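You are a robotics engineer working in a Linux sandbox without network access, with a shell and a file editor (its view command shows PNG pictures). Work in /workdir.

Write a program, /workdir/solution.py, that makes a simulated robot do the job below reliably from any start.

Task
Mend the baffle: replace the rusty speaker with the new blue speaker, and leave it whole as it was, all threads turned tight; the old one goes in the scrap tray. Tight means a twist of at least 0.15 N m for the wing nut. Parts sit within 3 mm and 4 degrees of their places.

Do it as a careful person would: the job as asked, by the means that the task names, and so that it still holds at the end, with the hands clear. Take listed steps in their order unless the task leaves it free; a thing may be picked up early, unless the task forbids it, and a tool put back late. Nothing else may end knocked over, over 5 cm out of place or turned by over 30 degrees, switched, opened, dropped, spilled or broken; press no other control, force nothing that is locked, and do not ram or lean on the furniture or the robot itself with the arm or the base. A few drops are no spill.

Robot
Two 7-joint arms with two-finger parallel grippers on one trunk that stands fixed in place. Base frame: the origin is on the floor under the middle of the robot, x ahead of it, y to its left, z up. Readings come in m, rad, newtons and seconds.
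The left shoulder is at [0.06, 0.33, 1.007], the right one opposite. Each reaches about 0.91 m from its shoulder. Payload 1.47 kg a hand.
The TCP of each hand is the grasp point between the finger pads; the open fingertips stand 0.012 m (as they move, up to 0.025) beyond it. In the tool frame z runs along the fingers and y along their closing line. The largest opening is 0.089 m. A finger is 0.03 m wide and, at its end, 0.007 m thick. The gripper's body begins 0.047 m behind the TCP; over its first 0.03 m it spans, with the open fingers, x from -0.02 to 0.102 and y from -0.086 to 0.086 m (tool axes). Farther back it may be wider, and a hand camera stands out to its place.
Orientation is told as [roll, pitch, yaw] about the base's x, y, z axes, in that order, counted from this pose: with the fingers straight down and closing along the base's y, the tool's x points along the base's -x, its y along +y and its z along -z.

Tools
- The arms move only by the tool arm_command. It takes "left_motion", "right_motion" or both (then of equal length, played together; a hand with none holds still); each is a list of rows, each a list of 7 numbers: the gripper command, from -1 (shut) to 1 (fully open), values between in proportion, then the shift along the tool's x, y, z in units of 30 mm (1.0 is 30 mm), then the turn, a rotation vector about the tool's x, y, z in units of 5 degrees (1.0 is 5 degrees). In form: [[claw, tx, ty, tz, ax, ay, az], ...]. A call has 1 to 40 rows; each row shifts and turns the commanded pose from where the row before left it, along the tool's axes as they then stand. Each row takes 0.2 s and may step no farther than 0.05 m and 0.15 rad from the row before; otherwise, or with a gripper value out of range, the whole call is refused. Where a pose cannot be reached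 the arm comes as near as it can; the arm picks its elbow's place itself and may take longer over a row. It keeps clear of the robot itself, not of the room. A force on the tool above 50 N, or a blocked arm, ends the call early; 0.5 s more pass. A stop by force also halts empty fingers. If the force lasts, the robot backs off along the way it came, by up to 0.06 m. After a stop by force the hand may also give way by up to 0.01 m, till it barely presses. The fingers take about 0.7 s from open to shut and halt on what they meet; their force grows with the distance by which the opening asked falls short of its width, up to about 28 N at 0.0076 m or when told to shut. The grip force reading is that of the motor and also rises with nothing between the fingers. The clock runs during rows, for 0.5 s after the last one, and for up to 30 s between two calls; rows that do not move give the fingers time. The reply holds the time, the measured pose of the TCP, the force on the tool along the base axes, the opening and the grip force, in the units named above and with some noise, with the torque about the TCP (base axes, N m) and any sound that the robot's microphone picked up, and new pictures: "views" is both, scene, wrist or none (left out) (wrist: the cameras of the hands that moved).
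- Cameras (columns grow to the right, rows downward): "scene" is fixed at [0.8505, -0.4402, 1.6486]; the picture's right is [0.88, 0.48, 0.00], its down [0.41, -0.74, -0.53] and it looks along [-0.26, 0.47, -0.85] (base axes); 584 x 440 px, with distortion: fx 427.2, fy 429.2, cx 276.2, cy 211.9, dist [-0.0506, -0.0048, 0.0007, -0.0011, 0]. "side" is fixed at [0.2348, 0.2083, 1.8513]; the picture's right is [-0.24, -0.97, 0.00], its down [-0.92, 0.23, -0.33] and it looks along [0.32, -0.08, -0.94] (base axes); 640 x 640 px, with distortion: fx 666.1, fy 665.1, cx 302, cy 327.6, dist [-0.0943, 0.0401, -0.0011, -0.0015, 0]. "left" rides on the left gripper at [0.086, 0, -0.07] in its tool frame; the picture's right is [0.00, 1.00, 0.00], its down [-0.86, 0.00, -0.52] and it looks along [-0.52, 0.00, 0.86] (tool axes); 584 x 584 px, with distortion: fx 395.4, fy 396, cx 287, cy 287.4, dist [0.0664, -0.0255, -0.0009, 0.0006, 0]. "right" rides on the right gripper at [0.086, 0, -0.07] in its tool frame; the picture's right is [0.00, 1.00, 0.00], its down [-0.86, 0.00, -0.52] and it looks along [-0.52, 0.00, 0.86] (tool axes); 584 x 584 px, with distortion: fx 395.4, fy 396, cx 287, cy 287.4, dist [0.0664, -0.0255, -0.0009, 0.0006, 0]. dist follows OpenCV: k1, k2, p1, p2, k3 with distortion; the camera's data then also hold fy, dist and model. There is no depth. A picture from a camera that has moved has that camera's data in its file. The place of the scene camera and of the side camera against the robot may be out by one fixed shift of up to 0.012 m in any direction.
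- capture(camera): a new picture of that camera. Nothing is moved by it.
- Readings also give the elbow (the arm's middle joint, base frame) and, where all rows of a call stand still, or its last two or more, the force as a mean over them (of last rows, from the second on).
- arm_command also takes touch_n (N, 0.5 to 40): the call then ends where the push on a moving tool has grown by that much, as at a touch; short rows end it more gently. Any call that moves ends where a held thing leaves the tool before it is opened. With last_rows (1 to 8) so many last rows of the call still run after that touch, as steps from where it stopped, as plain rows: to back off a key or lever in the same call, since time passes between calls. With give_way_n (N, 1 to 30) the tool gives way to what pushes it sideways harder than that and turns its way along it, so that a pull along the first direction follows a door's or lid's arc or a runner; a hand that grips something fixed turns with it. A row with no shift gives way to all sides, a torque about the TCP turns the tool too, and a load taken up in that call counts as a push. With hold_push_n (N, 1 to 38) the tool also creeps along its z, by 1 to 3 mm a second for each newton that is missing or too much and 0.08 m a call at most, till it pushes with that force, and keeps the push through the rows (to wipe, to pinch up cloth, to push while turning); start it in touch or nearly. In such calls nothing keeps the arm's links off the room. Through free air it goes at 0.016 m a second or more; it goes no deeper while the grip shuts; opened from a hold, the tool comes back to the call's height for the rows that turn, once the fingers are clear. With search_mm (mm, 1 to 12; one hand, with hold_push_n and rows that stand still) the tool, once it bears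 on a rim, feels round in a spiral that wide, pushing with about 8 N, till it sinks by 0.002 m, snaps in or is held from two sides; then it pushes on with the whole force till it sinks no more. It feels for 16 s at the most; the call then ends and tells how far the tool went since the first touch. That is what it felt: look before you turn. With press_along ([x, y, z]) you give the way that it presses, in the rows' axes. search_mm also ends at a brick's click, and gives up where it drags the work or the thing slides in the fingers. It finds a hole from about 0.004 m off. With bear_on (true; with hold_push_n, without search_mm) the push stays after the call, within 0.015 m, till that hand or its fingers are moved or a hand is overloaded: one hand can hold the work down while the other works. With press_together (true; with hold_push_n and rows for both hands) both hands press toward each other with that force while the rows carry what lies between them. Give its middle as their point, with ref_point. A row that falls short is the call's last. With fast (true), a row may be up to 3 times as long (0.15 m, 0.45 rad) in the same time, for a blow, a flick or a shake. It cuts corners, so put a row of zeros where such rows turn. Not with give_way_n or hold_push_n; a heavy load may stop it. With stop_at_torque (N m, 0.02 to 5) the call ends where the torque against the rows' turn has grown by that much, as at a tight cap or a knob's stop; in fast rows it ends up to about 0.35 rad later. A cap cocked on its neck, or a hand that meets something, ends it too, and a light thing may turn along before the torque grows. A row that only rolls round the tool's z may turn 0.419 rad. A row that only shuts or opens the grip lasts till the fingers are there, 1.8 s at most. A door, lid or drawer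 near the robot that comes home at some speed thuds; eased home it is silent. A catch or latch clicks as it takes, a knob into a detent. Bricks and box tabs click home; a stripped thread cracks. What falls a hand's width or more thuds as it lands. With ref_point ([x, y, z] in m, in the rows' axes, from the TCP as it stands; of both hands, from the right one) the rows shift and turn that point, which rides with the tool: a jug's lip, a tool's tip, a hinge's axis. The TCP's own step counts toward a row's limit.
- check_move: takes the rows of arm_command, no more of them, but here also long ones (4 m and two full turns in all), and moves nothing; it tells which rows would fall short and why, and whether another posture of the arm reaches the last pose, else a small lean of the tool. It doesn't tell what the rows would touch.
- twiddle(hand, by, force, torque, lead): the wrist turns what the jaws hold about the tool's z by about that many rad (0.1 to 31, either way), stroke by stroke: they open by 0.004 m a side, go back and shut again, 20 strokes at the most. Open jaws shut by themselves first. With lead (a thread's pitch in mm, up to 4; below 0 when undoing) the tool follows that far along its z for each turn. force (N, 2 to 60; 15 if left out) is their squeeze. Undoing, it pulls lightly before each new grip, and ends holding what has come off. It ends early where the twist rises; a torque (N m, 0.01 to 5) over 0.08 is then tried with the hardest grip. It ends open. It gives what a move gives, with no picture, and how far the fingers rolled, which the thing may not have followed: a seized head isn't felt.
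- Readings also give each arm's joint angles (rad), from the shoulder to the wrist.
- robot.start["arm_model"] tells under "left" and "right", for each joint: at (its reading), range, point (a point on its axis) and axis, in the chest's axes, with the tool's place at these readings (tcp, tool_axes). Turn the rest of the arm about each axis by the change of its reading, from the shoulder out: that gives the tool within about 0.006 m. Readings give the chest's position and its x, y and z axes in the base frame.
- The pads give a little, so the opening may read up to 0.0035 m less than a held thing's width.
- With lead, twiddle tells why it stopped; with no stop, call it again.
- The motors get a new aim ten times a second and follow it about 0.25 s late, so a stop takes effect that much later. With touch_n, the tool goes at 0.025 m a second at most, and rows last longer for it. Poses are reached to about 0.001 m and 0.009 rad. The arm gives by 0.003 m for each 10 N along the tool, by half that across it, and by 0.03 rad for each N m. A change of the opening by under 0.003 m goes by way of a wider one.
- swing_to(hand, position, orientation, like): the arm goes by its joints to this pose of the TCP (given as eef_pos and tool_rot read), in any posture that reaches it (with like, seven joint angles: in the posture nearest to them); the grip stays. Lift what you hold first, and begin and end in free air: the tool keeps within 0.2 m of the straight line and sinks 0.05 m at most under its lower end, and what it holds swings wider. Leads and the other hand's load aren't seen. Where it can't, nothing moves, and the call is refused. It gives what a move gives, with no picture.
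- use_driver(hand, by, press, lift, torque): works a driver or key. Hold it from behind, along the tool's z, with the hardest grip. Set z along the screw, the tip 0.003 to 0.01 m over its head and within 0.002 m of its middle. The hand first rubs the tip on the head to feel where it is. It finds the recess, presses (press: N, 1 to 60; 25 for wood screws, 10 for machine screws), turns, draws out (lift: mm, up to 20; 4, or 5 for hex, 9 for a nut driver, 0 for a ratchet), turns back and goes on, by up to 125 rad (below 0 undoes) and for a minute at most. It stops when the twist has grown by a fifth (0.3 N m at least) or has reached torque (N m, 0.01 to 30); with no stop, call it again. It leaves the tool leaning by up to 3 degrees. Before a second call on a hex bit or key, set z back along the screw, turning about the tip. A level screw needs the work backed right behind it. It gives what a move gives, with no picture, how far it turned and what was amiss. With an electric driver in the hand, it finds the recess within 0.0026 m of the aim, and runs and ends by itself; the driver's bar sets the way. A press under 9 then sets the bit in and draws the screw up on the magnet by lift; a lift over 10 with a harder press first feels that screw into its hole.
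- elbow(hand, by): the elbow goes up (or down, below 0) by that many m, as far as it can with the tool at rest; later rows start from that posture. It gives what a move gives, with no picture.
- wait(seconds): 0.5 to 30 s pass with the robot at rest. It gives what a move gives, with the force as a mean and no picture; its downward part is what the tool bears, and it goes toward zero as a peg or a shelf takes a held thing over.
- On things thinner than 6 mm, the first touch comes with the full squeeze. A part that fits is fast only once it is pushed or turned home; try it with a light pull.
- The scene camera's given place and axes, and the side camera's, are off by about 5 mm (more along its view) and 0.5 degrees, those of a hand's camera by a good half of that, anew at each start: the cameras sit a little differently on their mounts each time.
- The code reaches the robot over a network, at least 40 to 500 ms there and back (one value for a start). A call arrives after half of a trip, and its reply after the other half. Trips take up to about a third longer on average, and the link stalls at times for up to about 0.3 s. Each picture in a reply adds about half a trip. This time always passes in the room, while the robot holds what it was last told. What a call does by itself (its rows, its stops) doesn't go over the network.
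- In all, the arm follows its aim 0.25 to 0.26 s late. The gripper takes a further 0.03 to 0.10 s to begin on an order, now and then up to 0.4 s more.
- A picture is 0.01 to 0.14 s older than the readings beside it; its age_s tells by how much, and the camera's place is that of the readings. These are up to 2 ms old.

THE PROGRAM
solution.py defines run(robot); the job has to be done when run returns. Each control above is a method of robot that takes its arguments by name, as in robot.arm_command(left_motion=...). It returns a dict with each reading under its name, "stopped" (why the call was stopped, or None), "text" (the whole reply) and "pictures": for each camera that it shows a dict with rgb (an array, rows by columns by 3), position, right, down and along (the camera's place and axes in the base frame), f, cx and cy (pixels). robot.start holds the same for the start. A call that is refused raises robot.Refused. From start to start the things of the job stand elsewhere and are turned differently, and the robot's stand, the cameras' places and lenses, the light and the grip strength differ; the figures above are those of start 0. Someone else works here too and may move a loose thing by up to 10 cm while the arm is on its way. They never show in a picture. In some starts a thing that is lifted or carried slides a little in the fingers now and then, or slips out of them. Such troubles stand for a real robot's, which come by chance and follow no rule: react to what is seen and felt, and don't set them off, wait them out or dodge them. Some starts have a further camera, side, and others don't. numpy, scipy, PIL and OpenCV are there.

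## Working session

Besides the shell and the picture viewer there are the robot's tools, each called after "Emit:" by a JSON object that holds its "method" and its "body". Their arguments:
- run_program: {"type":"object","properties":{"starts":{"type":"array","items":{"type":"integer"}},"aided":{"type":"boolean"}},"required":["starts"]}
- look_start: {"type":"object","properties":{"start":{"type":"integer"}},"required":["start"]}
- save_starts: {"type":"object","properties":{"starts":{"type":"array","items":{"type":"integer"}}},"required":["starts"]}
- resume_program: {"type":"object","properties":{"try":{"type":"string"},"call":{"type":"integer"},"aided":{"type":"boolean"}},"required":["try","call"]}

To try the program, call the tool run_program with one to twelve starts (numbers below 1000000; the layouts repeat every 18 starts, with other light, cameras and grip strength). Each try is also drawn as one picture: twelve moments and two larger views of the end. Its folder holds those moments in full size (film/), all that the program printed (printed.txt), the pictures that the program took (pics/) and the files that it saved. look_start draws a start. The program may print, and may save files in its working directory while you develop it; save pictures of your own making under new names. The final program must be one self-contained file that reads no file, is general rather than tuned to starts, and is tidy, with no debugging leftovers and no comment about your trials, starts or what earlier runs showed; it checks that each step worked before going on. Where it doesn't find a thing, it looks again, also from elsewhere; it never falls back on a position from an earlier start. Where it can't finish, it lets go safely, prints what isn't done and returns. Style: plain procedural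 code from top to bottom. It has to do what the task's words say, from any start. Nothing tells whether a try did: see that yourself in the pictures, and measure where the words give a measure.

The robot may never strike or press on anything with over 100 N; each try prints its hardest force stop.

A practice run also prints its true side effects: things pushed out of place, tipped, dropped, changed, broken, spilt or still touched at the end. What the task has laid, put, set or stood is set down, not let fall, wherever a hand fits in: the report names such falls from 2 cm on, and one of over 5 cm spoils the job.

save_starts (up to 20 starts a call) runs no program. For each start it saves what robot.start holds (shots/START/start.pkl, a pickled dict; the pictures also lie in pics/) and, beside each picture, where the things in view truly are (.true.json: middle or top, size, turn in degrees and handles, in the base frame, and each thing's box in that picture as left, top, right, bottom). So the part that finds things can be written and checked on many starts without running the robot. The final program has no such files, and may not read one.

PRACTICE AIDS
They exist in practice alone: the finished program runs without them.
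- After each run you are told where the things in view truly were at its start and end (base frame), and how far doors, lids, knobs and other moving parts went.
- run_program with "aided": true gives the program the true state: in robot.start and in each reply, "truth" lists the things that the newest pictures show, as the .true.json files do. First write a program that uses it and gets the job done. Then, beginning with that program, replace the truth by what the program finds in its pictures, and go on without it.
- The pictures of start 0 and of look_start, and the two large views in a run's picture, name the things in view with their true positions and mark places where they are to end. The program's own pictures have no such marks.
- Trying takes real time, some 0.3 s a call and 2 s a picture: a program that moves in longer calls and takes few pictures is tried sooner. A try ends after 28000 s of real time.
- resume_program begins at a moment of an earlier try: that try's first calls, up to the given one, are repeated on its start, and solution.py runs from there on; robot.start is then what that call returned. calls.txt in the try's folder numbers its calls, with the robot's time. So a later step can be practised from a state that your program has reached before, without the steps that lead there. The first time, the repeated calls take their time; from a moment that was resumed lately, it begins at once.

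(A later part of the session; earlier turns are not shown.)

```bash
cd /workdir/runs; for s in 109 116; do echo "== $s"; grep -B14 -A8 SETBACK 014_start$s/log.txt | cut -c1-260; done
```

```text
== 109
 1633     . 842 l 6 (537.9 166.4 884.6 y-73.8 t0.1) miss [ 0.4  0.4 -0.3] F [0.0, 0.3, -0.1] T [0.01, 0.01, 0.01] op 36.2 gf 0 j7 -0.86
 1635     . 843 l 5 (633.7 83.5 940.1 y-23.2 t0.2) miss [-0.4 -1.   0.2] F [0.1, -0.5, -0.3] T [-0.01, 0.0, -0.02] op 88.7 gf 0 j7 0.10
 1636   fit board (606.5 96.3 739.9 y-0.3 t0.0) agree 1.00 from (606.5 96.3 739.9 y-0.3 t0.0) [#845]
 1638     . 846 l 4 (675.4 28.3 886.5 y-26.4 t0.2) miss [0.  1.7 1.6] F [0.5, 0.3, 0.1] T [0.02, -0.02, -0.04] op 36.0 gf 0 j7 0.09
 1642     . 847 l 13 (674.7 27.4 828.6 y-26.4 t0.2) miss [-0.7  0.8 -1.3] F [0.2, -0.5, -0.2] T [-0.03, 0.02, 0.0] op 36.0 gf 0 j7 0.11
 1643   nut on (1, -1) (675.4 26.6 774.5 y74.7 t0.0) overlap 0.89 [#849]
 1646     . 850 l 7 (675.0 26.6 829.3 y74.8 t0.3) miss [-0.4 -0.  -0.1] F [-0.1, 0.4, 1.2] T [0.0, -0.05, 0.02] op 36.0 gf 0 j7 1.75
 1648     . 851 l 6 (675.3 26.8 807.3 y74.7 t0.3) miss [-0.1  0.2 -0.1] F [0.2, 0.4, -0.3] T [-0.02, 0.02, -0.02] op 36.0 gf 0 j7 1.74
 1649     . 852 l 1 (675.2 26.8 807.2 y74.7 t0.3) miss [-0.1  0.1 -0.2] F [-0.1, -1.0, 0.4] T [0.01, 0.01, -0.02] op 7.3 gf 0 j7 1.74
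 1650     . 853 l 2 (675.2 26.5 807.5 y66.1 t0.3) miss [-0.2 -0.1  0.1] F [-0.3, 1.3, 0.4] T [0.01, 0.03, 0.0] op 8.2 gf 0 j7 1.61
 1654     . 857 l 2 (674.5 26.3 807.4 y57.7 t0.5) miss [-0.9 -0.3  0. ] F [-3.4, 1.3, 0.3] T [0.03, 0.08, 0.11] op 9.1 gf 3 j7 1.47
 1659     . 861 l 2 (674.4 26.6 807.0 y49.1 t0.3) miss [-1.  -0.  -0.4] F [-3.6, 1.5, 0.8] T [-0.01, 0.1, 0.17] op 9.9 gf 5 j7 1.33
 1663     . 865 l 2 (674.8 26.7 806.8 y40.3 t0.1) miss [-0.6  0.1 -0.6] F [-1.8, 1.4, 0.5] T [0.03, 0.04, 0.13] op 10.3 gf 6 j7 1.19
 1669     . 869 l 2 (675.9 25.6 809.1 y31.8 t0.5) miss [ 0.5 -1.   1.7] F [-0.8, 0.9, -0.6] T [0.03, -0.01, -0.03] op 10.5 gf 0 j7 1.05 stopped in row 2 (left hand): the held thing left the tool; the commanded pose is now the measured one
 1672 SETBACK row 1 steps farther than a row can; nothing moved
 1674     . 873 l 6 (675.9 26.9 887.7 y31.8 t0.5) miss [0.5 0.3 2.8] F [0.8, 0.4, 0.2] T [0.02, 0.05, -0.01] op 7.7 gf 0 j7 1.04
 1674 ===== tighten_nuts ()
 1676     . 874 l 4 (628.1 79.2 940.4 y-17.6 t0.3) miss [-6.  -5.3  0.5] F [0.5, -0.3, -0.8] T [-0.01, 0.02, -0.03] op 88.5 gf 0 j7 0.19
 1677   fit board (606.5 96.3 739.9 y-0.3 t0.0) agree 1.00 from (606.5 96.3 739.9 y-0.3 t0.0) [#876]
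 1680     . 877 l 5 (536.7 17.9 884.0 y-28.8 t0.1) miss [-0.1 -9.5 -0.9] F [0.3, 0.3, 0.6] T [-0.01, -0.03, -0.04] op 35.9 gf 0 j7 0.18
 1682     . 878 l 12 (535.9 22.9 829.8 y-29.8 t0.0) miss [-0.9 -4.5 -0.1] F [0.3, -0.4, 0.7] T [0.01, -0.01, 0.01] op 35.9 gf 0 j7 0.18
 1684   nut on (-1, -1) (536.8 27.4 773.9 y153.4 t0.0) overlap 0.80 [#880]
 1686     . 881 l 2 (536.6 23.5 830.0 y-25.3 t0.0) miss [-0.2 -3.9  0.1] F [-1.0, 0.5, -0.5] T [0.0, 0.02, -0.04] op 35.9 gf 0 j7 0.25
== 116
  579     . 266 l 2 (684.5 158.5 829.8 y-104.6 t0.1) miss [ 2.9 -0.6 -0.1] F [1.0, 0.4, -0.8] T [0.02, -0.02, -0.02] op 36.5 gf 0 j7 -1.40
  580   nut at (680.9 159.0 769.9 y75.9 t0.0) overlap 0.94 [#268]
  580 ===== remove_ring ()
  582     . 269 l 5 (683.1 157.5 885.5 y-104.6 t0.1) miss [ 0.5 -1.4  0.6] F [0.1, 0.1, 0.0] T [0.02, 0.02, 0.01] op 36.5 gf 0 j7 -1.41
  584     . 270 l 7 (693.8 267.7 971.0 y-5.5 t0.2) miss [ 1.8 -1.2 -0.9] F [0.2, -0.5, 0.2] T [0.03, -0.01, 0.03] op 88.8 gf 0 j7 0.02
  585   fit ring (662.0 271.5 771.1 y-14.6 t0.2) agree 0.98 from (662.1 271.8 771.9 y-14.6 t0.0) [#272]
  590     . 273 l 10 (692.8 608.2 940.4 y23.4 t3.3) miss [-1.1  2.2  0.8] F [0.5, 1.1, 0.5] T [-0.02, 0.01, -0.03] op 88.8 gf 0 j7 -0.04
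  591   fit blue speaker (676.3 600.7 740.2 y0.0 t0.2) agree 1.00 from (677.4 598.8 740.0 y0.0 t0.0) [#275]
  593     . 276 l 7 (610.7 774.3 1030.7 y38.8 t14.8) miss [1.4 3.3 0.9] F [0.0, 0.0, -0.1] T [-0.01, 0.0, 0.01] op 88.8 gf 0 j7 -0.06
  594 free place (609.9 795.1 739.9 y40.1 t0.0) 0.0662073641366401
  599     . 281 l 14 (578.8 293.8 885.0 y75.3 t0.2) miss [-0.7  0.9  0.1] F [0.4, -0.7, -0.5] T [0.0, -0.05, -0.02] op 21.9 gf 0 j7 1.36
  601     . 282 l 7 (578.5 292.4 860.2 y75.3 t0.2) miss [-1.  -0.5  1.3] F [-1.0, -1.2, 0.3] T [0.0, -0.03, 0.02] op 21.9 gf 0 j7 1.36
  602   fit ring (662.6 271.2 771.9 y-14.6 t0.0) agree 0.79 from (662.2 271.4 771.9 y-14.6 t0.0) [#284]
  606     . 285 l 13 (580.1 290.9 804.7 y75.3 t0.1) miss [ 0.3 -1.9  0.8] F [0.6, -1.1, 0.2] T [0.0, -0.01, 0.01] op 21.9 gf 0 j7 1.36 stopped in row 13 (left hand): the force on the tool changed by as much as was asked; the commanded pose now l
  606 SETBACK something is in the way of the left hand
  607     . 286 l 6 (581.1 290.6 884.9 y75.3 t0.1) miss [ 1.  -0.3  0. ] F [0.2, 0.4, 0.5] T [0.02, 0.01, 0.0] op 21.9 gf 0 j7 1.37
  607 ===== remove_ring ()
  609     . 287 l 6 (692.2 268.8 969.7 y-5.9 t0.2) miss [ 0.1  0.3 -2.2] F [0.6, -0.1, 0.4] T [0.0, -0.02, -0.01] op 88.9 gf 0 j7 0.03
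  610   fit ring (662.0 271.5 771.1 y-14.6 t0.1) agree 0.98 from (662.2 271.4 771.9 y-14.6 t0.0) [#289]
  615     . 290 l 10 (692.1 609.2 939.5 y23.8 t3.3) miss [-0.5  1.5 -0. ] F [-0.2, 0.8, -0.5] T [0.03, 0.0, 0.04] op 88.9 gf 0 j7 -0.02
  616   fit blue speaker (676.2 600.6 740.4 y0.0 t0.2) agree 1.00 from (676.1 600.5 739.9 y0.0 t0.0) [#292]
  618     . 293 l 7 (607.6 773.8 1027.1 y38.6 t14.8) miss [-1.6  2.9 -2.7] F [0.0, -0.4, 0.1] T [0.0, -0.03, 0.03] op 88.9 gf 0 j7 -0.05
  620 free place (609.9 795.1 739.9 y40.1 t0.0) 0.06610037379926828
```

```bash
cd /workdir/runs; for s in 111 117 108 114; do echo "== $s"; grep -B9 -A12 SETBACK 014_start$s/log.txt | cut -c1-230; done
```

```text
== 111
  659     . 276 l 7 (691.7 657.3 1032.5 y27.3 t13.6) miss [2.2 0.9 1.2] F [0.5, -0.3, 0.5] T [-0.02, -0.02, 0.0] op 88.8 gf 0 j7 -0.07
  660 free place (650.0 635.0 739.9 y28.6 t0.0) 0.02864881144928089
  666     . 281 l 15 (549.6 162.7 883.8 y101.0 t0.2) miss [-1.9 -1.6 -1.1] F [-0.3, -0.2, -0.4] T [0.02, -0.03, -0.03] op 21.5 gf 0 j7 2.05
  668     . 282 l 7 (551.8 164.7 858.7 y101.0 t0.1) miss [ 0.3  0.4 -0.2] F [0.2, 0.1, 0.0] T [-0.02, 0.01, 0.0] op 21.5 gf 0 j7 2.04
  669   fit ring (636.0 180.2 771.9 y11.1 t0.0) agree 0.76 from (635.4 180.7 771.9 y11.1 t0.0) [#284]
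  673     . 285 l 12 (551.5 163.2 803.9 y101.0 t0.1) miss [-0.6 -0.6 -0. ] F [0.5, 0.8, -0.4] T [0.01, -0.02, 0.0] op 21.5 gf 0 j7 2.03
  674     . 286 l 1 (551.4 163.1 804.0 y101.1 t0.1) miss [-0.5 -0.5  0.1] F [-1.5, -0.1, -0.2] T [0.16, 0.04, 0.08] op 2.7 gf 26 j7 2.03
  678     . 287 l 14 (551.9 164.3 828.7 y101.0 t0.1) miss [ 0.2  0.9 -0.2] F [-0.6, -0.1, -2.7] T [-0.03, 0.13, -0.01] op 3.0 gf 25 j7 2.03
  680     . 288 l 8 (553.2 163.0 894.1 y101.1 t0.2) miss [  1.4  -0.7 -12.8] F [0.4, -1.1, 1.8] T [0.03, -0.01, 0.0] op 0.1 gf 23 j7 2.05 stopped in row 8 (left hand): the held thing left the tool; the commanded pose is now the me
  680 SETBACK the ring is not in the fingers
  681     . 289 l 1 (552.7 163.4 892.6 y101.1 t0.2) miss [-0.5  0.4 -1.5] F [0.0, -0.6, -0.1] T [-0.02, 0.0, 0.0] op 18.1 gf 0 j7 2.05
  681 ===== remove_ring ()
  684     . 290 l 8 (665.3 171.8 1062.3 y-14.6 t0.2) miss [-1.6 -0.7  0.3] F [0.5, -0.1, 0.1] T [-0.02, 0.01, 0.01] op 88.9 gf 0 j7 0.02
  685   fit ring (641.0 182.4 855.5 y10.8 t1.4) agree 0.21 from (637.9 180.0 862.0 y11.1 t0.2) [#292]
  685   fit ring (644.0 168.4 864.0 y14.1 t33.8) agree 0.17 from (637.9 180.0 862.0 y11.1 t0.2) [#292]
  685   fit ring (635.5 180.7 770.9 y11.2 t0.3) agree 0.98 from (637.9 180.0 771.9 y10.0 t0.0) [#292]
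  691     . 293 l 10 (756.5 475.0 937.0 y11.7 t8.0) miss [-1.7 -0.8 -0.9] F [0.0, -0.8, -0.4] T [-0.01, 0.04, 0.0] op 88.9 gf 0 j7 -0.03
  692   fit blue speaker (756.2 475.4 740.0 y0.0 t0.1) agree 1.00 from (756.1 475.4 739.9 y0.0 t0.0) [#295]
  695     . 296 l 7 (684.3 654.6 1028.2 y27.4 t15.0) miss [-0.1  0.9 -1.6] F [-1.2, -0.3, 0.6] T [0.0, 0.0, -0.02] op 88.9 gf 0 j7 -0.05
  696 free place (650.0 635.0 739.9 y28.6 t0.0) 0.026626187433472785
  703     . 301 l 15 (553.5 163.6 886.5 y101.3 t0.2) miss [ 1.7 -0.4  1.6] F [0.2, -0.2, 1.2] T [0.03, -0.01, -0.02] op 21.6 gf 0 j7 2.07
  705     . 302 l 7 (551.9 164.0 858.6 y101.3 t0.2) miss [ 0.1 -0.  -0.3] F [0.1, 0.5, -0.1] T [-0.03, -0.04, 0.01] op 21.6 gf 0 j7 2.06
== 117
  647     . 300 r 3 (615.1 150.0 893.6 y40.6 t12.7) miss [-0.7  2.8 -1. ] F [0.0, 0.1, -0.2] T [-0.02, -0.02, 0.05] op 88.8 gf 0 j7 0.20
  648   fit rusty speaker (624.7 155.0 763.7 y-1.7 t0.0) agree 0.85 from (624.9 155.0 763.7 y-1.7 t0.0) [#302]
  652     . 303 r 12 (626.6 153.0 840.4 y40.6 t12.7) miss [ 1.9 -2.  -0.5] F [-0.5, -0.6, 0.6] T [0.0, 0.02, 0.0] op 88.8 gf 0 j7 0.19
  653     . 304 r 1 (626.5 153.6 840.7 y40.7 t12.6) miss [ 1.1 -0.7 -0. ] F [-3.0, 0.3, 1.0] T [-0.17, 0.02, 0.0] op 51.7 gf 28 j7 0.18
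  657     . 305 r 14 (626.5 152.5 865.6 y40.7 t12.7) miss [ 0.7 -1.6 -0.1] F [0.0, -0.2, -4.7] T [-0.02, -0.03, -0.01] op 51.7 gf 28 j7 0.18
  658     . 306 r 2 (626.2 153.0 875.2 y40.7 t12.7) miss [ 0.2 -0.5 -1.5] F [-0.4, 0.9, -4.4] T [0.0, -0.01, 0.03] op 51.7 gf 28 j7 0.17
  659   fit rusty speaker (625.5 153.1 798.5 y-1.7 t0.4) agree 0.88 from (624.7 154.5 798.4 y-1.7 t0.1) [#308]
  659   hold changed by [ 0.8 -1.4  0.1] [-0.2  0.4  0. ]
  661     . 309 r 18 (643.5 41.4 878.0 y31.7 t13.0) miss [-27.7 186.8   1.4] F [0.9, -1.4, 0.5] T [0.08, 0.03, 0.05] op 0.1 gf 16 j7 0.23 stopped in row 8 (right hand): the held thing left the tool; the commanded pose is now the m
  661 SETBACK the rusty speaker is not in the fingers
  662     . 310 r 1 (643.0 43.6 877.8 y31.9 t12.9) miss [-0.5  2.2 -0.2] F [0.3, -0.2, 0.6] T [0.0, 0.01, -0.01] op 18.1 gf 0 j7 0.23
  663     . 311 r 2 (643.8 43.6 884.2 y31.9 t12.9) miss [ 0.5  1.4 -0.5] F [-0.2, 0.8, -0.2] T [-0.01, -0.02, 0.0] op 18.1 gf 0 j7 0.22
  663 ===== scrap_old_speaker ()
  666     . 312 r 6 (701.6 -137.0 939.8 y17.1 t0.2) miss [ 2.  -0.7  0.1] F [-0.9, 0.0, 1.0] T [-0.02, 0.04, -0.03] op 89.0 gf 0 j7 0.11
  667   fit tray (670.3 -145.1 739.7 y-3.5 t0.0) agree 0.88 from (670.9 -145.0 739.7 y-3.6 t0.0) [#314]
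  670     . 315 r 6 (644.2 43.5 999.3 y32.7 t8.3) miss [-0.8  0.9  0.2] F [0.0, -0.7, 0.0] T [0.05, 0.04, 0.03] op 89.0 gf 0 j7 0.12
  671   fit rusty speaker (645.0 40.0 806.7 y-10.8 t0.9) agree 0.10 from (643.2 41.5 801.1 y-10.8 t0.2) [#317]
  671   fit rusty speaker (635.7 43.7 780.2 y-10.8 t20.7) agree 0.19 from (643.2 41.5 801.1 y-10.8 t0.2) [#317]
  671   fit rusty speaker (627.0 142.0 751.9 y0.0 t3.5) agree 0.15 from (627.2 141.5 739.7 y0.0 t0.0) [#317]
  671   fit rusty speaker (648.3 114.2 774.4 y0.0 t16.7) agree 0.95 from (627.2 141.5 739.7 y0.0 t0.0) [#317]
  673     . 318 r 3 (635.3 108.7 967.1 y37.2 t12.5) miss [-2.1  2.7 -2.5] F [0.2, -0.4, -0.1] T [-0.02, -0.01, -0.01] op 89.0 gf 0 j7 0.14
  674   fit rusty speaker (638.4 123.1 765.1 y0.0 t7.8) agree 0.37 from (632.3 130.2 751.7 y0.0 t0.0) [#320]
== 108
  712     . 315 l 10 (652.0 191.2 936.2 y-13.2 t0.1) miss [ 0.7  0.9 -3.8] F [0.1, 0.0, 0.5] T [0.01, 0.02, 0.01] op 88.7 gf 0 j7 0.06
  713   fit board (621.8 197.1 740.0 y-12.8 t0.0) agree 1.00 from (622.1 197.2 740.0 y-12.8 t0.0) [#317]
  717     . 318 l 10 (671.2 516.7 941.1 y16.8 t0.1) miss [-2.5  0.9  1.1] F [0.6, 0.5, 0.0] T [0.0, -0.01, 0.0] op 88.7 gf 0 j7 -0.01
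  718   fit blue speaker (645.3 507.2 740.6 y0.0 t0.1) agree 1.00 from (644.9 507.1 740.0 y0.0 t0.0) [#320]
  718   label 56.0 match 0.90
  720     . 321 l 3 (644.0 508.0 885.0 y16.8 t0.1) miss [-0.9  1.   0. ] F [-0.1, 0.0, 0.6] T [-0.03, -0.02, -0.01] op 88.7 gf 0 j7 -0.01
  722     . 322 l 5 (645.1 507.1 870.7 y16.8 t0.1) miss [0.2 0.1 0.7] F [-0.7, 0.7, 0.6] T [-0.02, 0.02, 0.0] op 88.7 gf 0 j7 -0.01
  723   fit blue speaker (643.7 502.9 740.0 y56.0 t0.0) agree 0.08 from (644.9 507.0 740.0 y56.0 t0.0) [#324]
  723   fit blue speaker (643.7 500.1 740.0 y56.0 t0.0) agree 0.10 from (644.9 507.0 740.0 y56.0 t0.0) [#324]
  723 SETBACK the blue speaker is no longer where it was
  724     . 325 l 2 (646.2 507.3 885.9 y16.8 t0.0) miss [1.2 0.2 0.9] F [-0.2, -0.7, -0.2] T [-0.01, -0.02, 0.01] op 88.7 gf 0 j7 -0.01
  724 ===== fit_new_speaker ()
  727     . 326 l 10 (650.9 183.4 936.0 y-13.3 t0.3) miss [-0.1 -6.8 -4. ] F [0.1, -0.3, -0.1] T [0.01, 0.0, 0.0] op 88.7 gf 0 j7 0.07
  728   fit board (622.0 196.7 740.0 y-12.8 t0.0) agree 0.99 from (621.8 197.1 740.0 y-12.8 t0.0) [#328]
  732     . 329 l 10 (674.3 516.9 941.6 y16.8 t0.2) miss [0.7 1.2 1.6] F [0.0, 0.4, 0.6] T [0.03, 0.05, 0.01] op 88.7 gf 0 j7 -0.00
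  733   fit blue speaker (635.4 499.3 731.1 y56.0 t6.9) agree 0.08 from (644.9 507.0 740.0 y56.0 t0.0) [#331]
  733   fit blue speaker (640.6 496.6 742.1 y56.0 t10.5) agree 0.11 from (644.9 507.0 740.0 y56.0 t0.0) [#331]
  733   fit blue speaker (611.2 455.0 740.6 y0.0 t0.1) agree 0.93 from (608.9 455.0 740.0 y0.0 t0.0) [#331]
  736     . 332 l 3 (638.5 462.8 940.5 y12.8 t0.3) miss [-1.5  1.5  0.5] F [0.2, 0.6, 1.4] T [-0.01, -0.02, 0.03] op 88.7 gf 0 j7 0.01
  737   fit blue speaker (611.1 454.8 740.6 y0.0 t0.1) agree 1.00 from (610.8 454.6 740.0 y0.0 t0.0) [#334]
  737   label 54.0 match 0.92
  739     . 335 l 3 (608.7 455.2 888.3 y12.9 t0.3) miss [-2.   0.5  3.3] F [0.5, -0.1, 0.0] T [-0.01, -0.01, 0.0] op 88.7 gf 0 j7 0.01
== 114
  795     . 337 l 13 (655.6 129.4 943.3 y-19.0 t0.3) miss [0.5 0.6 3.4] F [-0.7, 0.6, -0.2] T [0.02, -0.02, -0.02] op 88.7 gf 0 j7 0.06
  796   fit board (626.9 138.3 739.9 y-3.8 t0.0) agree 1.00 from (626.7 138.4 739.9 y-3.9 t0.0) [#339]
  800     . 340 l 10 (726.0 478.2 940.5 y12.5 t2.5) miss [ 0.1 -0.6  0.8] F [0.0, 0.3, 0.7] T [-0.01, -0.01, 0.0] op 88.7 gf 0 j7 0.00
  801   fit blue speaker (704.6 474.0 740.1 y0.0 t0.0) agree 1.00 from (704.4 474.0 739.9 y0.0 t0.0) [#342]
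  801   label -67.0 match 0.93
  804     . 343 l 3 (704.0 473.0 883.4 y12.4 t0.3) miss [-0.5 -1.  -1.5] F [0.0, 0.7, 0.0] T [-0.03, -0.02, -0.05] op 88.7 gf 0 j7 0.00
  805     . 344 l 4 (704.9 474.3 870.4 y12.9 t0.2) miss [0.4 0.3 0.5] F [0.0, 0.4, 0.4] T [0.02, -0.02, 0.01] op 88.7 gf 0 j7 0.01
  807   fit blue speaker (699.7 472.7 739.9 y-67.0 t0.0) agree 0.05 from (704.5 474.0 739.9 y-67.0 t0.0) [#346]
  807   fit blue speaker (688.9 468.8 739.9 y-67.0 t0.0) agree 0.08 from (704.5 474.0 739.9 y-67.0 t0.0) [#346]
  807 SETBACK the blue speaker is no longer where it was
  808     . 347 l 2 (705.0 474.5 885.2 y12.9 t0.2) miss [0.4 0.4 0.3] F [0.4, -0.8, 0.3] T [0.03, 0.04, -0.02] op 88.7 gf 0 j7 0.01
  808 ===== fit_new_speaker ()
  812     . 348 l 10 (656.5 128.3 940.3 y-18.9 t0.2) miss [ 1.2 -0.4  0.4] F [0.7, -0.2, 0.0] T [-0.01, 0.01, 0.02] op 88.7 gf 0 j7 0.06
  813   fit board (626.9 138.5 739.9 y-3.8 t0.0) agree 1.00 from (626.9 138.3 739.9 y-3.8 t0.0) [#350]
  817     . 351 l 10 (724.2 477.9 938.6 y12.6 t2.0) miss [-1.7 -0.9 -1.1] F [-0.1, -0.2, -0.6] T [-0.01, 0.05, 0.0] op 88.7 gf 0 j7 0.00
  818   fit blue speaker (699.6 477.6 741.7 y-67.0 t1.0) agree 0.07 from (704.5 474.0 739.9 y-67.0 t0.0) [#353]
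  818   fit blue speaker (677.1 466.3 718.4 y-67.0 t8.9) agree 0.21 from (704.5 474.0 739.9 y-67.0 t0.0) [#353]
  818   fit blue speaker (669.6 393.4 740.0 y0.0 t0.1) agree 0.92 from (668.5 394.0 739.9 y0.0 t0.0) [#353]
  821     . 354 l 4 (700.0 397.3 939.5 y5.9 t0.1) miss [ 0.6  0.9 -0.4] F [-0.2, -0.5, 0.0] T [-0.01, -0.02, 0.01] op 88.7 gf 0 j7 0.01
  822   fit blue speaker (669.5 393.5 740.3 y0.0 t0.0) agree 1.00 from (669.5 393.3 739.9 y0.0 t0.0) [#356]
  822   label -70.0 match 0.94
  824     . 357 l 3 (669.5 394.0 886.3 y6.0 t0.1) miss [0.2 0.6 1.4] F [0.1, -1.1, 0.2] T [0.01, -0.01, 0.03] op 88.7 gf 0 j7 0.01
```

```bash
cd /workdir/runs; grep -h -i -o "sound[^.]*\|heard[^.]*\|crack[^.]*\|thud[^.]*\|click[^.]*" 014_start*/log.txt | sort | uniq -c | sort -rn | head; grep -c "left the tool" 014_start*/log.txt; grep -A32 "SETBACK" 014_start117/log.txt | grep -v "^ *[0-9]*     \." | cut -c1-160; for d in 014_start*; do grep "inspect (" $d/log.txt | tr '\n' ' '; echo; done
```

```text
014_start108/log.txt:1
014_start109/log.txt:2
014_start110/log.txt:0
014_start111/log.txt:2
014_start112/log.txt:0
014_start113/log.txt:0
014_start114/log.txt:1
014_start115/log.txt:0
014_start116/log.txt:0
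014_start117/log.txt:1
014_start118/log.txt:1
014_start119/log.txt:0
  661 SETBACK the rusty speaker is not in the fingers
  663 ===== scrap_old_speaker ()
  667   fit tray (670.3 -145.1 739.7 y-3.5 t0.0) agree 0.88 from (670.9 -145.0 739.7 y-3.6 t0.0) [#314]
  671   fit rusty speaker (645.0 40.0 806.7 y-10.8 t0.9) agree 0.10 from (643.2 41.5 801.1 y-10.8 t0.2) [#317]
  671   fit rusty speaker (635.7 43.7 780.2 y-10.8 t20.7) agree 0.19 from (643.2 41.5 801.1 y-10.8 t0.2) [#317]
  671   fit rusty speaker (627.0 142.0 751.9 y0.0 t3.5) agree 0.15 from (627.2 141.5 739.7 y0.0 t0.0) [#317]
  671   fit rusty speaker (648.3 114.2 774.4 y0.0 t16.7) agree 0.95 from (627.2 141.5 739.7 y0.0 t0.0) [#317]
  674   fit rusty speaker (638.4 123.1 765.1 y0.0 t7.8) agree 0.37 from (632.3 130.2 751.7 y0.0 t0.0) [#320]
  674   fit rusty speaker (648.4 114.1 774.7 y0.0 t16.7) agree 0.97 from (632.3 130.2 751.7 y0.0 t0.0) [#320]
  678   fit rusty speaker (648.4 114.2 774.7 y0.0 t16.7) agree 0.98 from (648.4 114.1 774.7 y0.0 t16.7) [#323]
  688   fit rusty speaker (648.2 115.0 799.1 y0.0 t16.7) agree 0.90 from (648.5 114.4 799.0 y-0.0 t16.9) [#328]
  688   hold changed by [-0.2  0.6  0.3] [ 0.2 -0.   0. ]
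  694   fit rusty speaker (671.8 -143.2 799.6 y-19.8 t0.5) agree 0.90 from (671.6 -143.5 799.5 y-19.8 t0.1) [#331]
  694   hold changed by [0.1 0.4 0. ] [ 0.4 -0.4  0. ]
  702 ===== scrap_old_speaker ()
  706   fit tray (670.2 -145.0 739.7 y-3.5 t0.0) agree 1.00 from (670.4 -145.1 739.7 y-3.5 t0.0) [#338]
  708   fit rusty speaker (670.5 -144.8 743.8 y-19.9 t0.1) agree 1.00 from (670.8 -144.6 744.2 y-19.9 t0.1) [#341]
 2119 ===== inspect ()  2126 inspect (-0.6 -0.7 32.0 y0.0 t0.0) 
 2035 ===== inspect ()  2045 inspect (-0.7 -0.1 32.0 y-0.2 t0.0) 
 2070 ===== inspect ()  2076 inspect (-0.0 0.2 32.0 y-0.2 t0.0) 
 2297 ===== inspect ()  2309 inspect (-0.3 -0.5 32.0 y-0.1 t0.0) 
 2044 ===== inspect ()  2054 inspect (0.1 -0.1 32.0 y-0.1 t0.0) 
 1970 ===== inspect ()  1975 inspect (0.1 0.1 32.0 y-0.2 t0.0) 
 2296 ===== inspect ()  2308 inspect (0.7 -0.5 32.0 y-0.0 t0.0) 
 1904 ===== inspect ()  1909 inspect (0.1 0.3 32.0 y-0.0 t0.0) 
 2000 ===== inspect ()  2005 inspect (-0.5 -0.4 32.0 y0.1 t0.0) 
 1978 ===== inspect ()  1983 inspect (0.4 -0.0 32.0 y-0.1 t0.0) 
 1956 ===== inspect ()  1961 inspect (-0.0 -0.4 32.0 y0.1 t0.0) 
 2369 ===== inspect ()  2377 inspect (0.0 -0.5 32.0 y0.1 t0.0) 
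```

View /workdir/runs/014_start117/film.png

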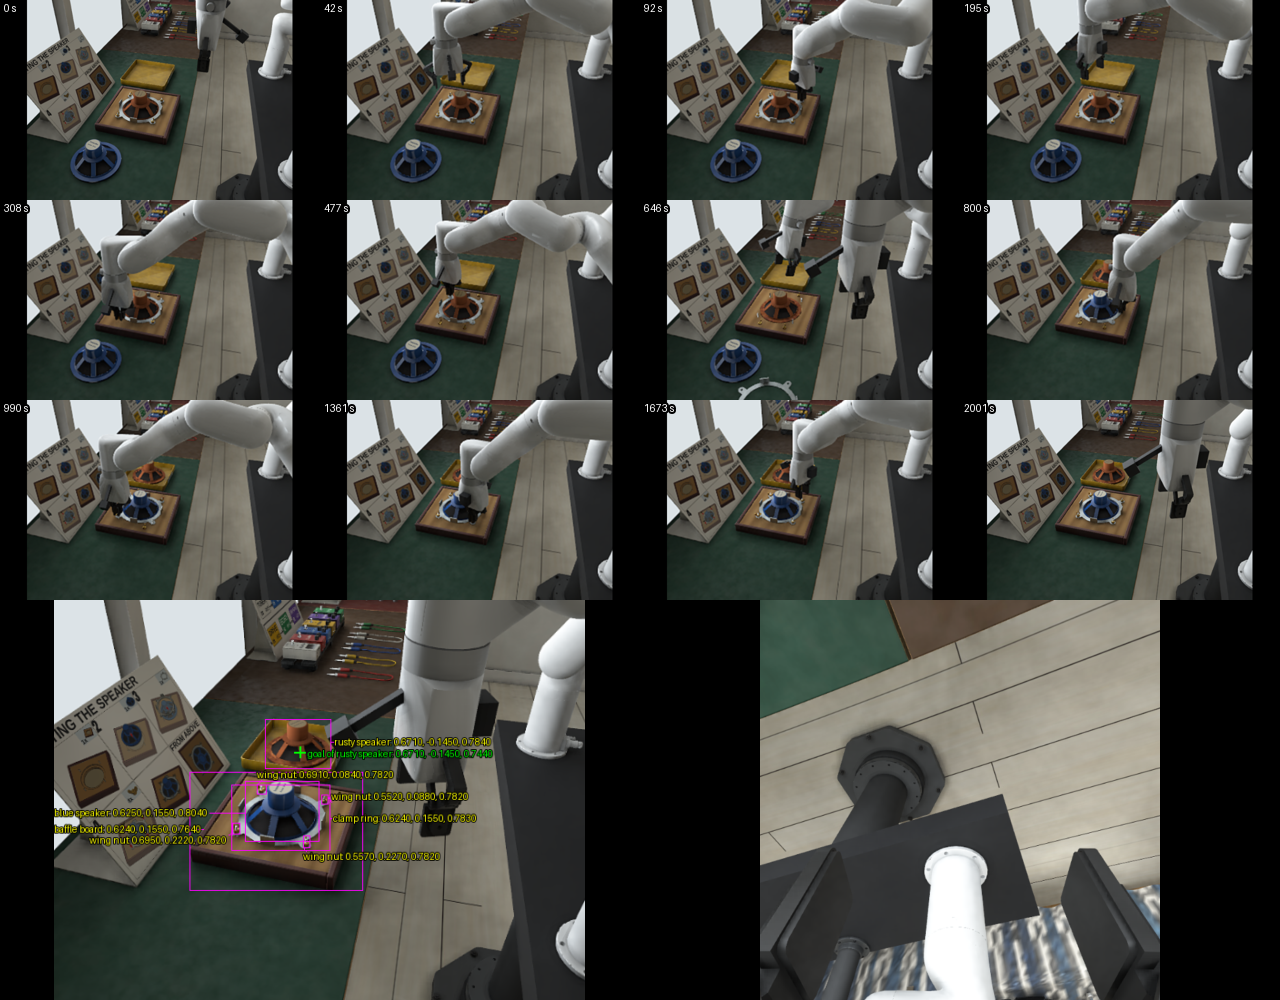

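```bash
cd /workdir/runs; for s in 108 109 111 114 118; do echo "== $s"; grep -B3 -A4 "left the tool" 014_start$s/log.txt | cut -c1-215; done
```

```text
== 108
 1652     . 805 l 2 (564.9 279.9 807.7 y-6.5 t0.2) miss [ 0.  -0.3  0.2] F [-0.3, -1.3, 2.3] T [-0.03, 0.03, 0.1] op 9.9 gf 4 j7 0.02
 1656     . 809 l 2 (565.0 279.6 807.3 y-15.1 t0.2) miss [ 0.1 -0.6 -0.2] F [0.0, -0.1, 2.7] T [0.04, -0.02, 0.08] op 9.9 gf 5 j7 -0.11
 1662     . 813 l 2 (564.3 280.2 806.7 y-23.5 t0.3) miss [-0.6  0.  -0.8] F [-1.8, -1.4, 1.1] T [-0.02, 0.05, 0.01] op 7.2 gf 1 j7 -0.26
 1666     . 817 l 2 (564.7 280.1 806.7 y-23.4 t0.5) miss [-0.2 -0.1 -0.8] F [-1.4, -0.9, -0.8] T [-0.02, 0.01, 0.03] op 7.2 gf 1 j7 -0.26 stopped in row 1 (left hand): the held thing left the tool; the commanded pos
 1671     . 821 l 2 (564.5 279.9 807.0 y-40.9 t0.1) miss [-0.4 -0.3 -0.5] F [1.4, -2.1, -1.1] T [-0.05, -0.01, 0.18] op 10.6 gf 9 j7 -0.54
 1676     . 825 l 2 (564.3 279.9 807.1 y-49.2 t0.2) miss [-0.6 -0.3 -0.4] F [-1.7, -1.8, 1.0] T [-0.04, 0.03, 0.15] op 11.4 gf 9 j7 -0.68
 1680     . 829 l 2 (564.8 279.9 807.4 y-57.8 t0.3) miss [-0.1 -0.3 -0.1] F [-3.2, -0.5, 0.0] T [-0.04, 0.05, 0.21] op 11.7 gf 11 j7 -0.81
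 1686     . 833 l 2 (564.8 279.7 807.5 y-66.3 t0.2) miss [-0.1 -0.5  0. ] F [-3.2, -2.2, -0.2] T [-0.05, 0.09, 0.28] op 11.7 gf 13 j7 -0.95
== 109
  895     . 433 l 12 (537.0 27.0 811.8 y66.2 t0.3) miss [0.5 0.1 0.1] F [-0.3, -0.9, -0.2] T [-0.03, 0.02, 0.04] op 8.8 gf 0 j7 1.71
  898     . 434 l 10 (535.1 26.6 812.6 y-131.5 t0.1) miss [-1.4 -0.3  1.3] F [-2.9, 0.3, 3.2] T [0.04, 0.07, 0.04] op 3.0 gf 8 j7 -1.45
  902     . 435 l 12 (536.0 27.1 810.3 y66.4 t0.2) miss [-0.5  0.2 -1. ] F [-3.3, 1.6, 1.6] T [0.01, 0.06, -0.03] op 8.7 gf 2 j7 1.70
  903     . 436 l 10 (536.9 26.2 810.4 y49.2 t0.2) miss [ 0.4 -0.7 -0.5] F [-1.6, -0.4, 0.0] T [-0.06, 0.1, -0.02] op 8.2 gf 0 j7 1.43 stopped in row 3 (left hand): the held thing left the tool; the commanded pose i
  906     . 437 l 9 (537.2 26.7 811.6 y-131.3 t0.3) miss [ 0.7 -0.2  0.7] F [-1.1, 0.8, 0.5] T [0.0, 0.05, 0.01] op 8.6 gf 1 j7 -1.46
  909     . 438 l 12 (537.0 26.7 811.0 y66.0 t0.2) miss [ 0.5 -0.2  0.1] F [-1.4, 0.4, -1.5] T [0.0, 0.02, 0.0] op 8.6 gf 0 j7 1.68
  912     . 439 l 10 (537.1 27.1 810.5 y-131.2 t0.2) miss [ 0.6  0.2 -0. ] F [-0.5, 2.2, 0.9] T [0.01, 0.02, 0.05] op 8.5 gf 1 j7 -1.47
  916     . 440 l 12 (537.0 27.4 811.1 y66.1 t0.2) miss [0.5 0.5 0.6] F [-0.3, -0.6, 0.3] T [0.02, 0.02, -0.01] op 8.9 gf 0 j7 1.68
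--
 1654     . 857 l 2 (674.5 26.3 807.4 y57.7 t0.5) miss [-0.9 -0.3  0. ] F [-3.4, 1.3, 0.3] T [0.03, 0.08, 0.11] op 9.1 gf 3 j7 1.47
 1659     . 861 l 2 (674.4 26.6 807.0 y49.1 t0.3) miss [-1.  -0.  -0.4] F [-3.6, 1.5, 0.8] T [-0.01, 0.1, 0.17] op 9.9 gf 5 j7 1.33
 1663     . 865 l 2 (674.8 26.7 806.8 y40.3 t0.1) miss [-0.6  0.1 -0.6] F [-1.8, 1.4, 0.5] T [0.03, 0.04, 0.13] op 10.3 gf 6 j7 1.19
 1669     . 869 l 2 (675.9 25.6 809.1 y31.8 t0.5) miss [ 0.5 -1.   1.7] F [-0.8, 0.9, -0.6] T [0.03, -0.01, -0.03] op 10.5 gf 0 j7 1.05 stopped in row 2 (left hand): the held thing left the tool; the commanded pose 
 1672 SETBACK row 1 steps farther than a row can; nothing moved
 1674     . 873 l 6 (675.9 26.9 887.7 y31.8 t0.5) miss [0.5 0.3 2.8] F [0.8, 0.4, 0.2] T [0.02, 0.05, -0.01] op 7.7 gf 0 j7 1.04
 1674 ===== tighten_nuts ()
 1676     . 874 l 4 (628.1 79.2 940.4 y-17.6 t0.3) miss [-6.  -5.3  0.5] F [0.5, -0.3, -0.8] T [-0.01, 0.02, -0.03] op 88.5 gf 0 j7 0.19
== 111
  673     . 285 l 12 (551.5 163.2 803.9 y101.0 t0.1) miss [-0.6 -0.6 -0. ] F [0.5, 0.8, -0.4] T [0.01, -0.02, 0.0] op 21.5 gf 0 j7 2.03
  674     . 286 l 1 (551.4 163.1 804.0 y101.1 t0.1) miss [-0.5 -0.5  0.1] F [-1.5, -0.1, -0.2] T [0.16, 0.04, 0.08] op 2.7 gf 26 j7 2.03
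  678     . 287 l 14 (551.9 164.3 828.7 y101.0 t0.1) miss [ 0.2  0.9 -0.2] F [-0.6, -0.1, -2.7] T [-0.03, 0.13, -0.01] op 3.0 gf 25 j7 2.03
  680     . 288 l 8 (553.2 163.0 894.1 y101.1 t0.2) miss [  1.4  -0.7 -12.8] F [0.4, -1.1, 1.8] T [0.03, -0.01, 0.0] op 0.1 gf 23 j7 2.05 stopped in row 8 (left hand): the held thing left the tool; the commanded pos
  680 SETBACK the ring is not in the fingers
  681     . 289 l 1 (552.7 163.4 892.6 y101.1 t0.2) miss [-0.5  0.4 -1.5] F [0.0, -0.6, -0.1] T [-0.02, 0.0, 0.0] op 18.1 gf 0 j7 2.05
  681 ===== remove_ring ()
  684     . 290 l 8 (665.3 171.8 1062.3 y-14.6 t0.2) miss [-1.6 -0.7  0.3] F [0.5, -0.1, 0.1] T [-0.02, 0.01, 0.01] op 88.9 gf 0 j7 0.02
--
 1592     . 714 l 2 (580.6 99.7 806.9 y17.3 t0.1) miss [-0.3  0.3 -0.5] F [-0.8, -0.5, 0.6] T [0.05, 0.01, -0.02] op 8.1 gf 0 j7 0.73
 1597     . 718 l 2 (580.9 99.3 807.1 y8.5 t0.2) miss [ 0.  -0.1 -0.3] F [-0.4, -0.8, 0.4] T [-0.06, 0.01, 0.08] op 8.9 gf 3 j7 0.59
 1603     . 722 l 2 (580.7 99.3 807.2 y-0.1 t0.3) miss [-0.2 -0.1 -0.2] F [-0.9, -0.9, -0.3] T [0.01, 0.03, 0.22] op 11.0 gf 10 j7 0.46
 1608     . 726 l 2 (581.0 99.8 808.9 y-0.5 t0.3) miss [0.1 0.4 1.5] F [-0.1, -1.0, 0.7] T [-0.03, -0.02, 0.02] op 7.4 gf 0 j7 0.45 stopped in row 1 (left hand): the held thing left the tool; the commanded pose is n
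 1613     . 730 l 2 (581.5 99.3 809.0 y-17.1 t0.0) miss [ 0.6 -0.1  1.6] F [-0.6, 1.1, 4.1] T [-0.02, 0.05, 0.24] op 11.9 gf 10 j7 0.18
 1618     . 734 l 2 (581.0 99.3 808.7 y-25.4 t0.3) miss [ 0.1 -0.1  1.3] F [1.6, -1.0, 2.6] T [-0.03, 0.01, 0.26] op 12.7 gf 12 j7 0.05
 1623     . 738 l 2 (580.8 99.0 808.3 y-34.2 t0.1) miss [-0.1 -0.4  0.9] F [0.8, 0.1, 3.2] T [0.04, -0.01, 0.27] op 13.2 gf 13 j7 -0.09
 1628     . 742 l 2 (580.8 99.1 807.8 y-42.8 t0.3) miss [-0.1 -0.3  0.4] F [-0.8, -0.3, 3.8] T [0.02, 0.02, 0.26] op 13.5 gf 14 j7 -0.23
== 114
 1773     . 826 l 2 (561.6 212.5 807.6 y-0.1 t0.2) miss [0.3 0.  0.2] F [0.6, -0.3, -0.2] T [-0.02, 0.02, 0.1] op 10.0 gf 3 j7 0.27
 1778     . 830 l 2 (561.7 212.3 807.6 y-8.3 t0.2) miss [ 0.4 -0.2  0.2] F [-0.8, 0.1, 2.1] T [0.01, 0.02, 0.09] op 9.7 gf 4 j7 0.13
 1783     . 834 l 2 (561.4 212.3 807.3 y-17.1 t0.2) miss [ 0.1 -0.2 -0.1] F [0.2, -0.1, 0.3] T [0.01, -0.04, 0.09] op 10.3 gf 5 j7 -0.01
 1789     . 838 l 2 (561.2 212.1 806.8 y-26.0 t0.2) miss [-0.1 -0.4 -0.6] F [0.3, 0.4, -0.1] T [0.03, -0.02, 0.0] op 8.5 gf 1 j7 -0.15 stopped in row 2 (left hand): the held thing left the tool; the commanded pose i
 1795     . 842 l 2 (560.9 212.4 807.0 y-34.2 t0.2) miss [-0.4 -0.1 -0.4] F [0.4, 0.3, 0.1] T [-0.02, 0.0, 0.19] op 10.5 gf 8 j7 -0.30
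 1802     . 846 l 2 (560.9 212.1 808.2 y-42.7 t0.4) miss [-0.4 -0.4  0.8] F [-1.1, -1.0, 1.3] T [-0.03, 0.01, 0.22] op 9.9 gf 10 j7 -0.43
 1807     . 850 l 2 (561.0 212.2 808.0 y-51.4 t0.1) miss [-0.3 -0.3  0.6] F [0.0, -0.7, 3.1] T [0.02, 0.0, 0.19] op 9.9 gf 10 j7 -0.58
 1812     . 854 l 2 (561.0 212.2 807.8 y-60.0 t0.2) miss [-0.3 -0.3  0.4] F [-0.4, -0.4, 2.4] T [0.0, 0.02, 0.22] op 10.4 gf 12 j7 -0.72
== 118
 1194     . 575 l 12 (572.6 69.5 811.1 y71.4 t0.1) miss [-0.4 -0.2  0.3] F [0.5, -0.4, 0.2] T [-0.01, -0.03, 0.01] op 8.9 gf 0 j7 1.65
 1196     . 576 l 10 (571.9 68.9 812.6 y-126.1 t0.3) miss [-1.1 -0.8  2.2] F [-3.9, -0.1, 5.2] T [0.04, 0.09, 0.02] op 2.9 gf 8 j7 -1.51
 1201     . 577 l 12 (572.7 70.3 809.6 y72.0 t0.2) miss [-0.3  0.6 -0.8] F [-1.4, 0.1, 3.3] T [0.05, 0.03, -0.03] op 8.5 gf 2 j7 1.65
 1202     . 578 l 10 (572.6 69.8 810.1 y55.0 t0.3) miss [-0.4  0.1  0.1] F [-0.1, 0.5, 0.7] T [0.0, -0.01, 0.0] op 7.9 gf 0 j7 1.38 stopped in row 3 (left hand): the held thing left the tool; the commanded pose is n
 1204     . 579 l 9 (572.4 70.0 810.1 y-125.6 t0.2) miss [-0.6  0.3  0.1] F [-1.2, -0.4, 0.1] T [-0.01, -0.01, 0.02] op 8.4 gf 1 j7 -1.50
 1208     . 580 l 12 (573.0 69.2 810.2 y71.5 t0.1) miss [-0.  -0.5  0.2] F [0.1, -1.1, -0.6] T [0.0, 0.03, -0.01] op 8.4 gf 0 j7 1.64
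 1211     . 581 l 10 (573.2 69.4 809.2 y-125.6 t0.0) miss [ 0.2 -0.3 -0.4] F [-2.6, 0.5, 0.6] T [-0.01, 0.07, 0.03] op 8.7 gf 1 j7 -1.50
 1215     . 582 l 12 (573.4 69.2 809.1 y71.7 t0.2) miss [ 0.4 -0.5 -0.5] F [-1.8, -0.3, 2.1] T [0.0, 0.05, 0.01] op 7.6 gf 1 j7 1.65
```

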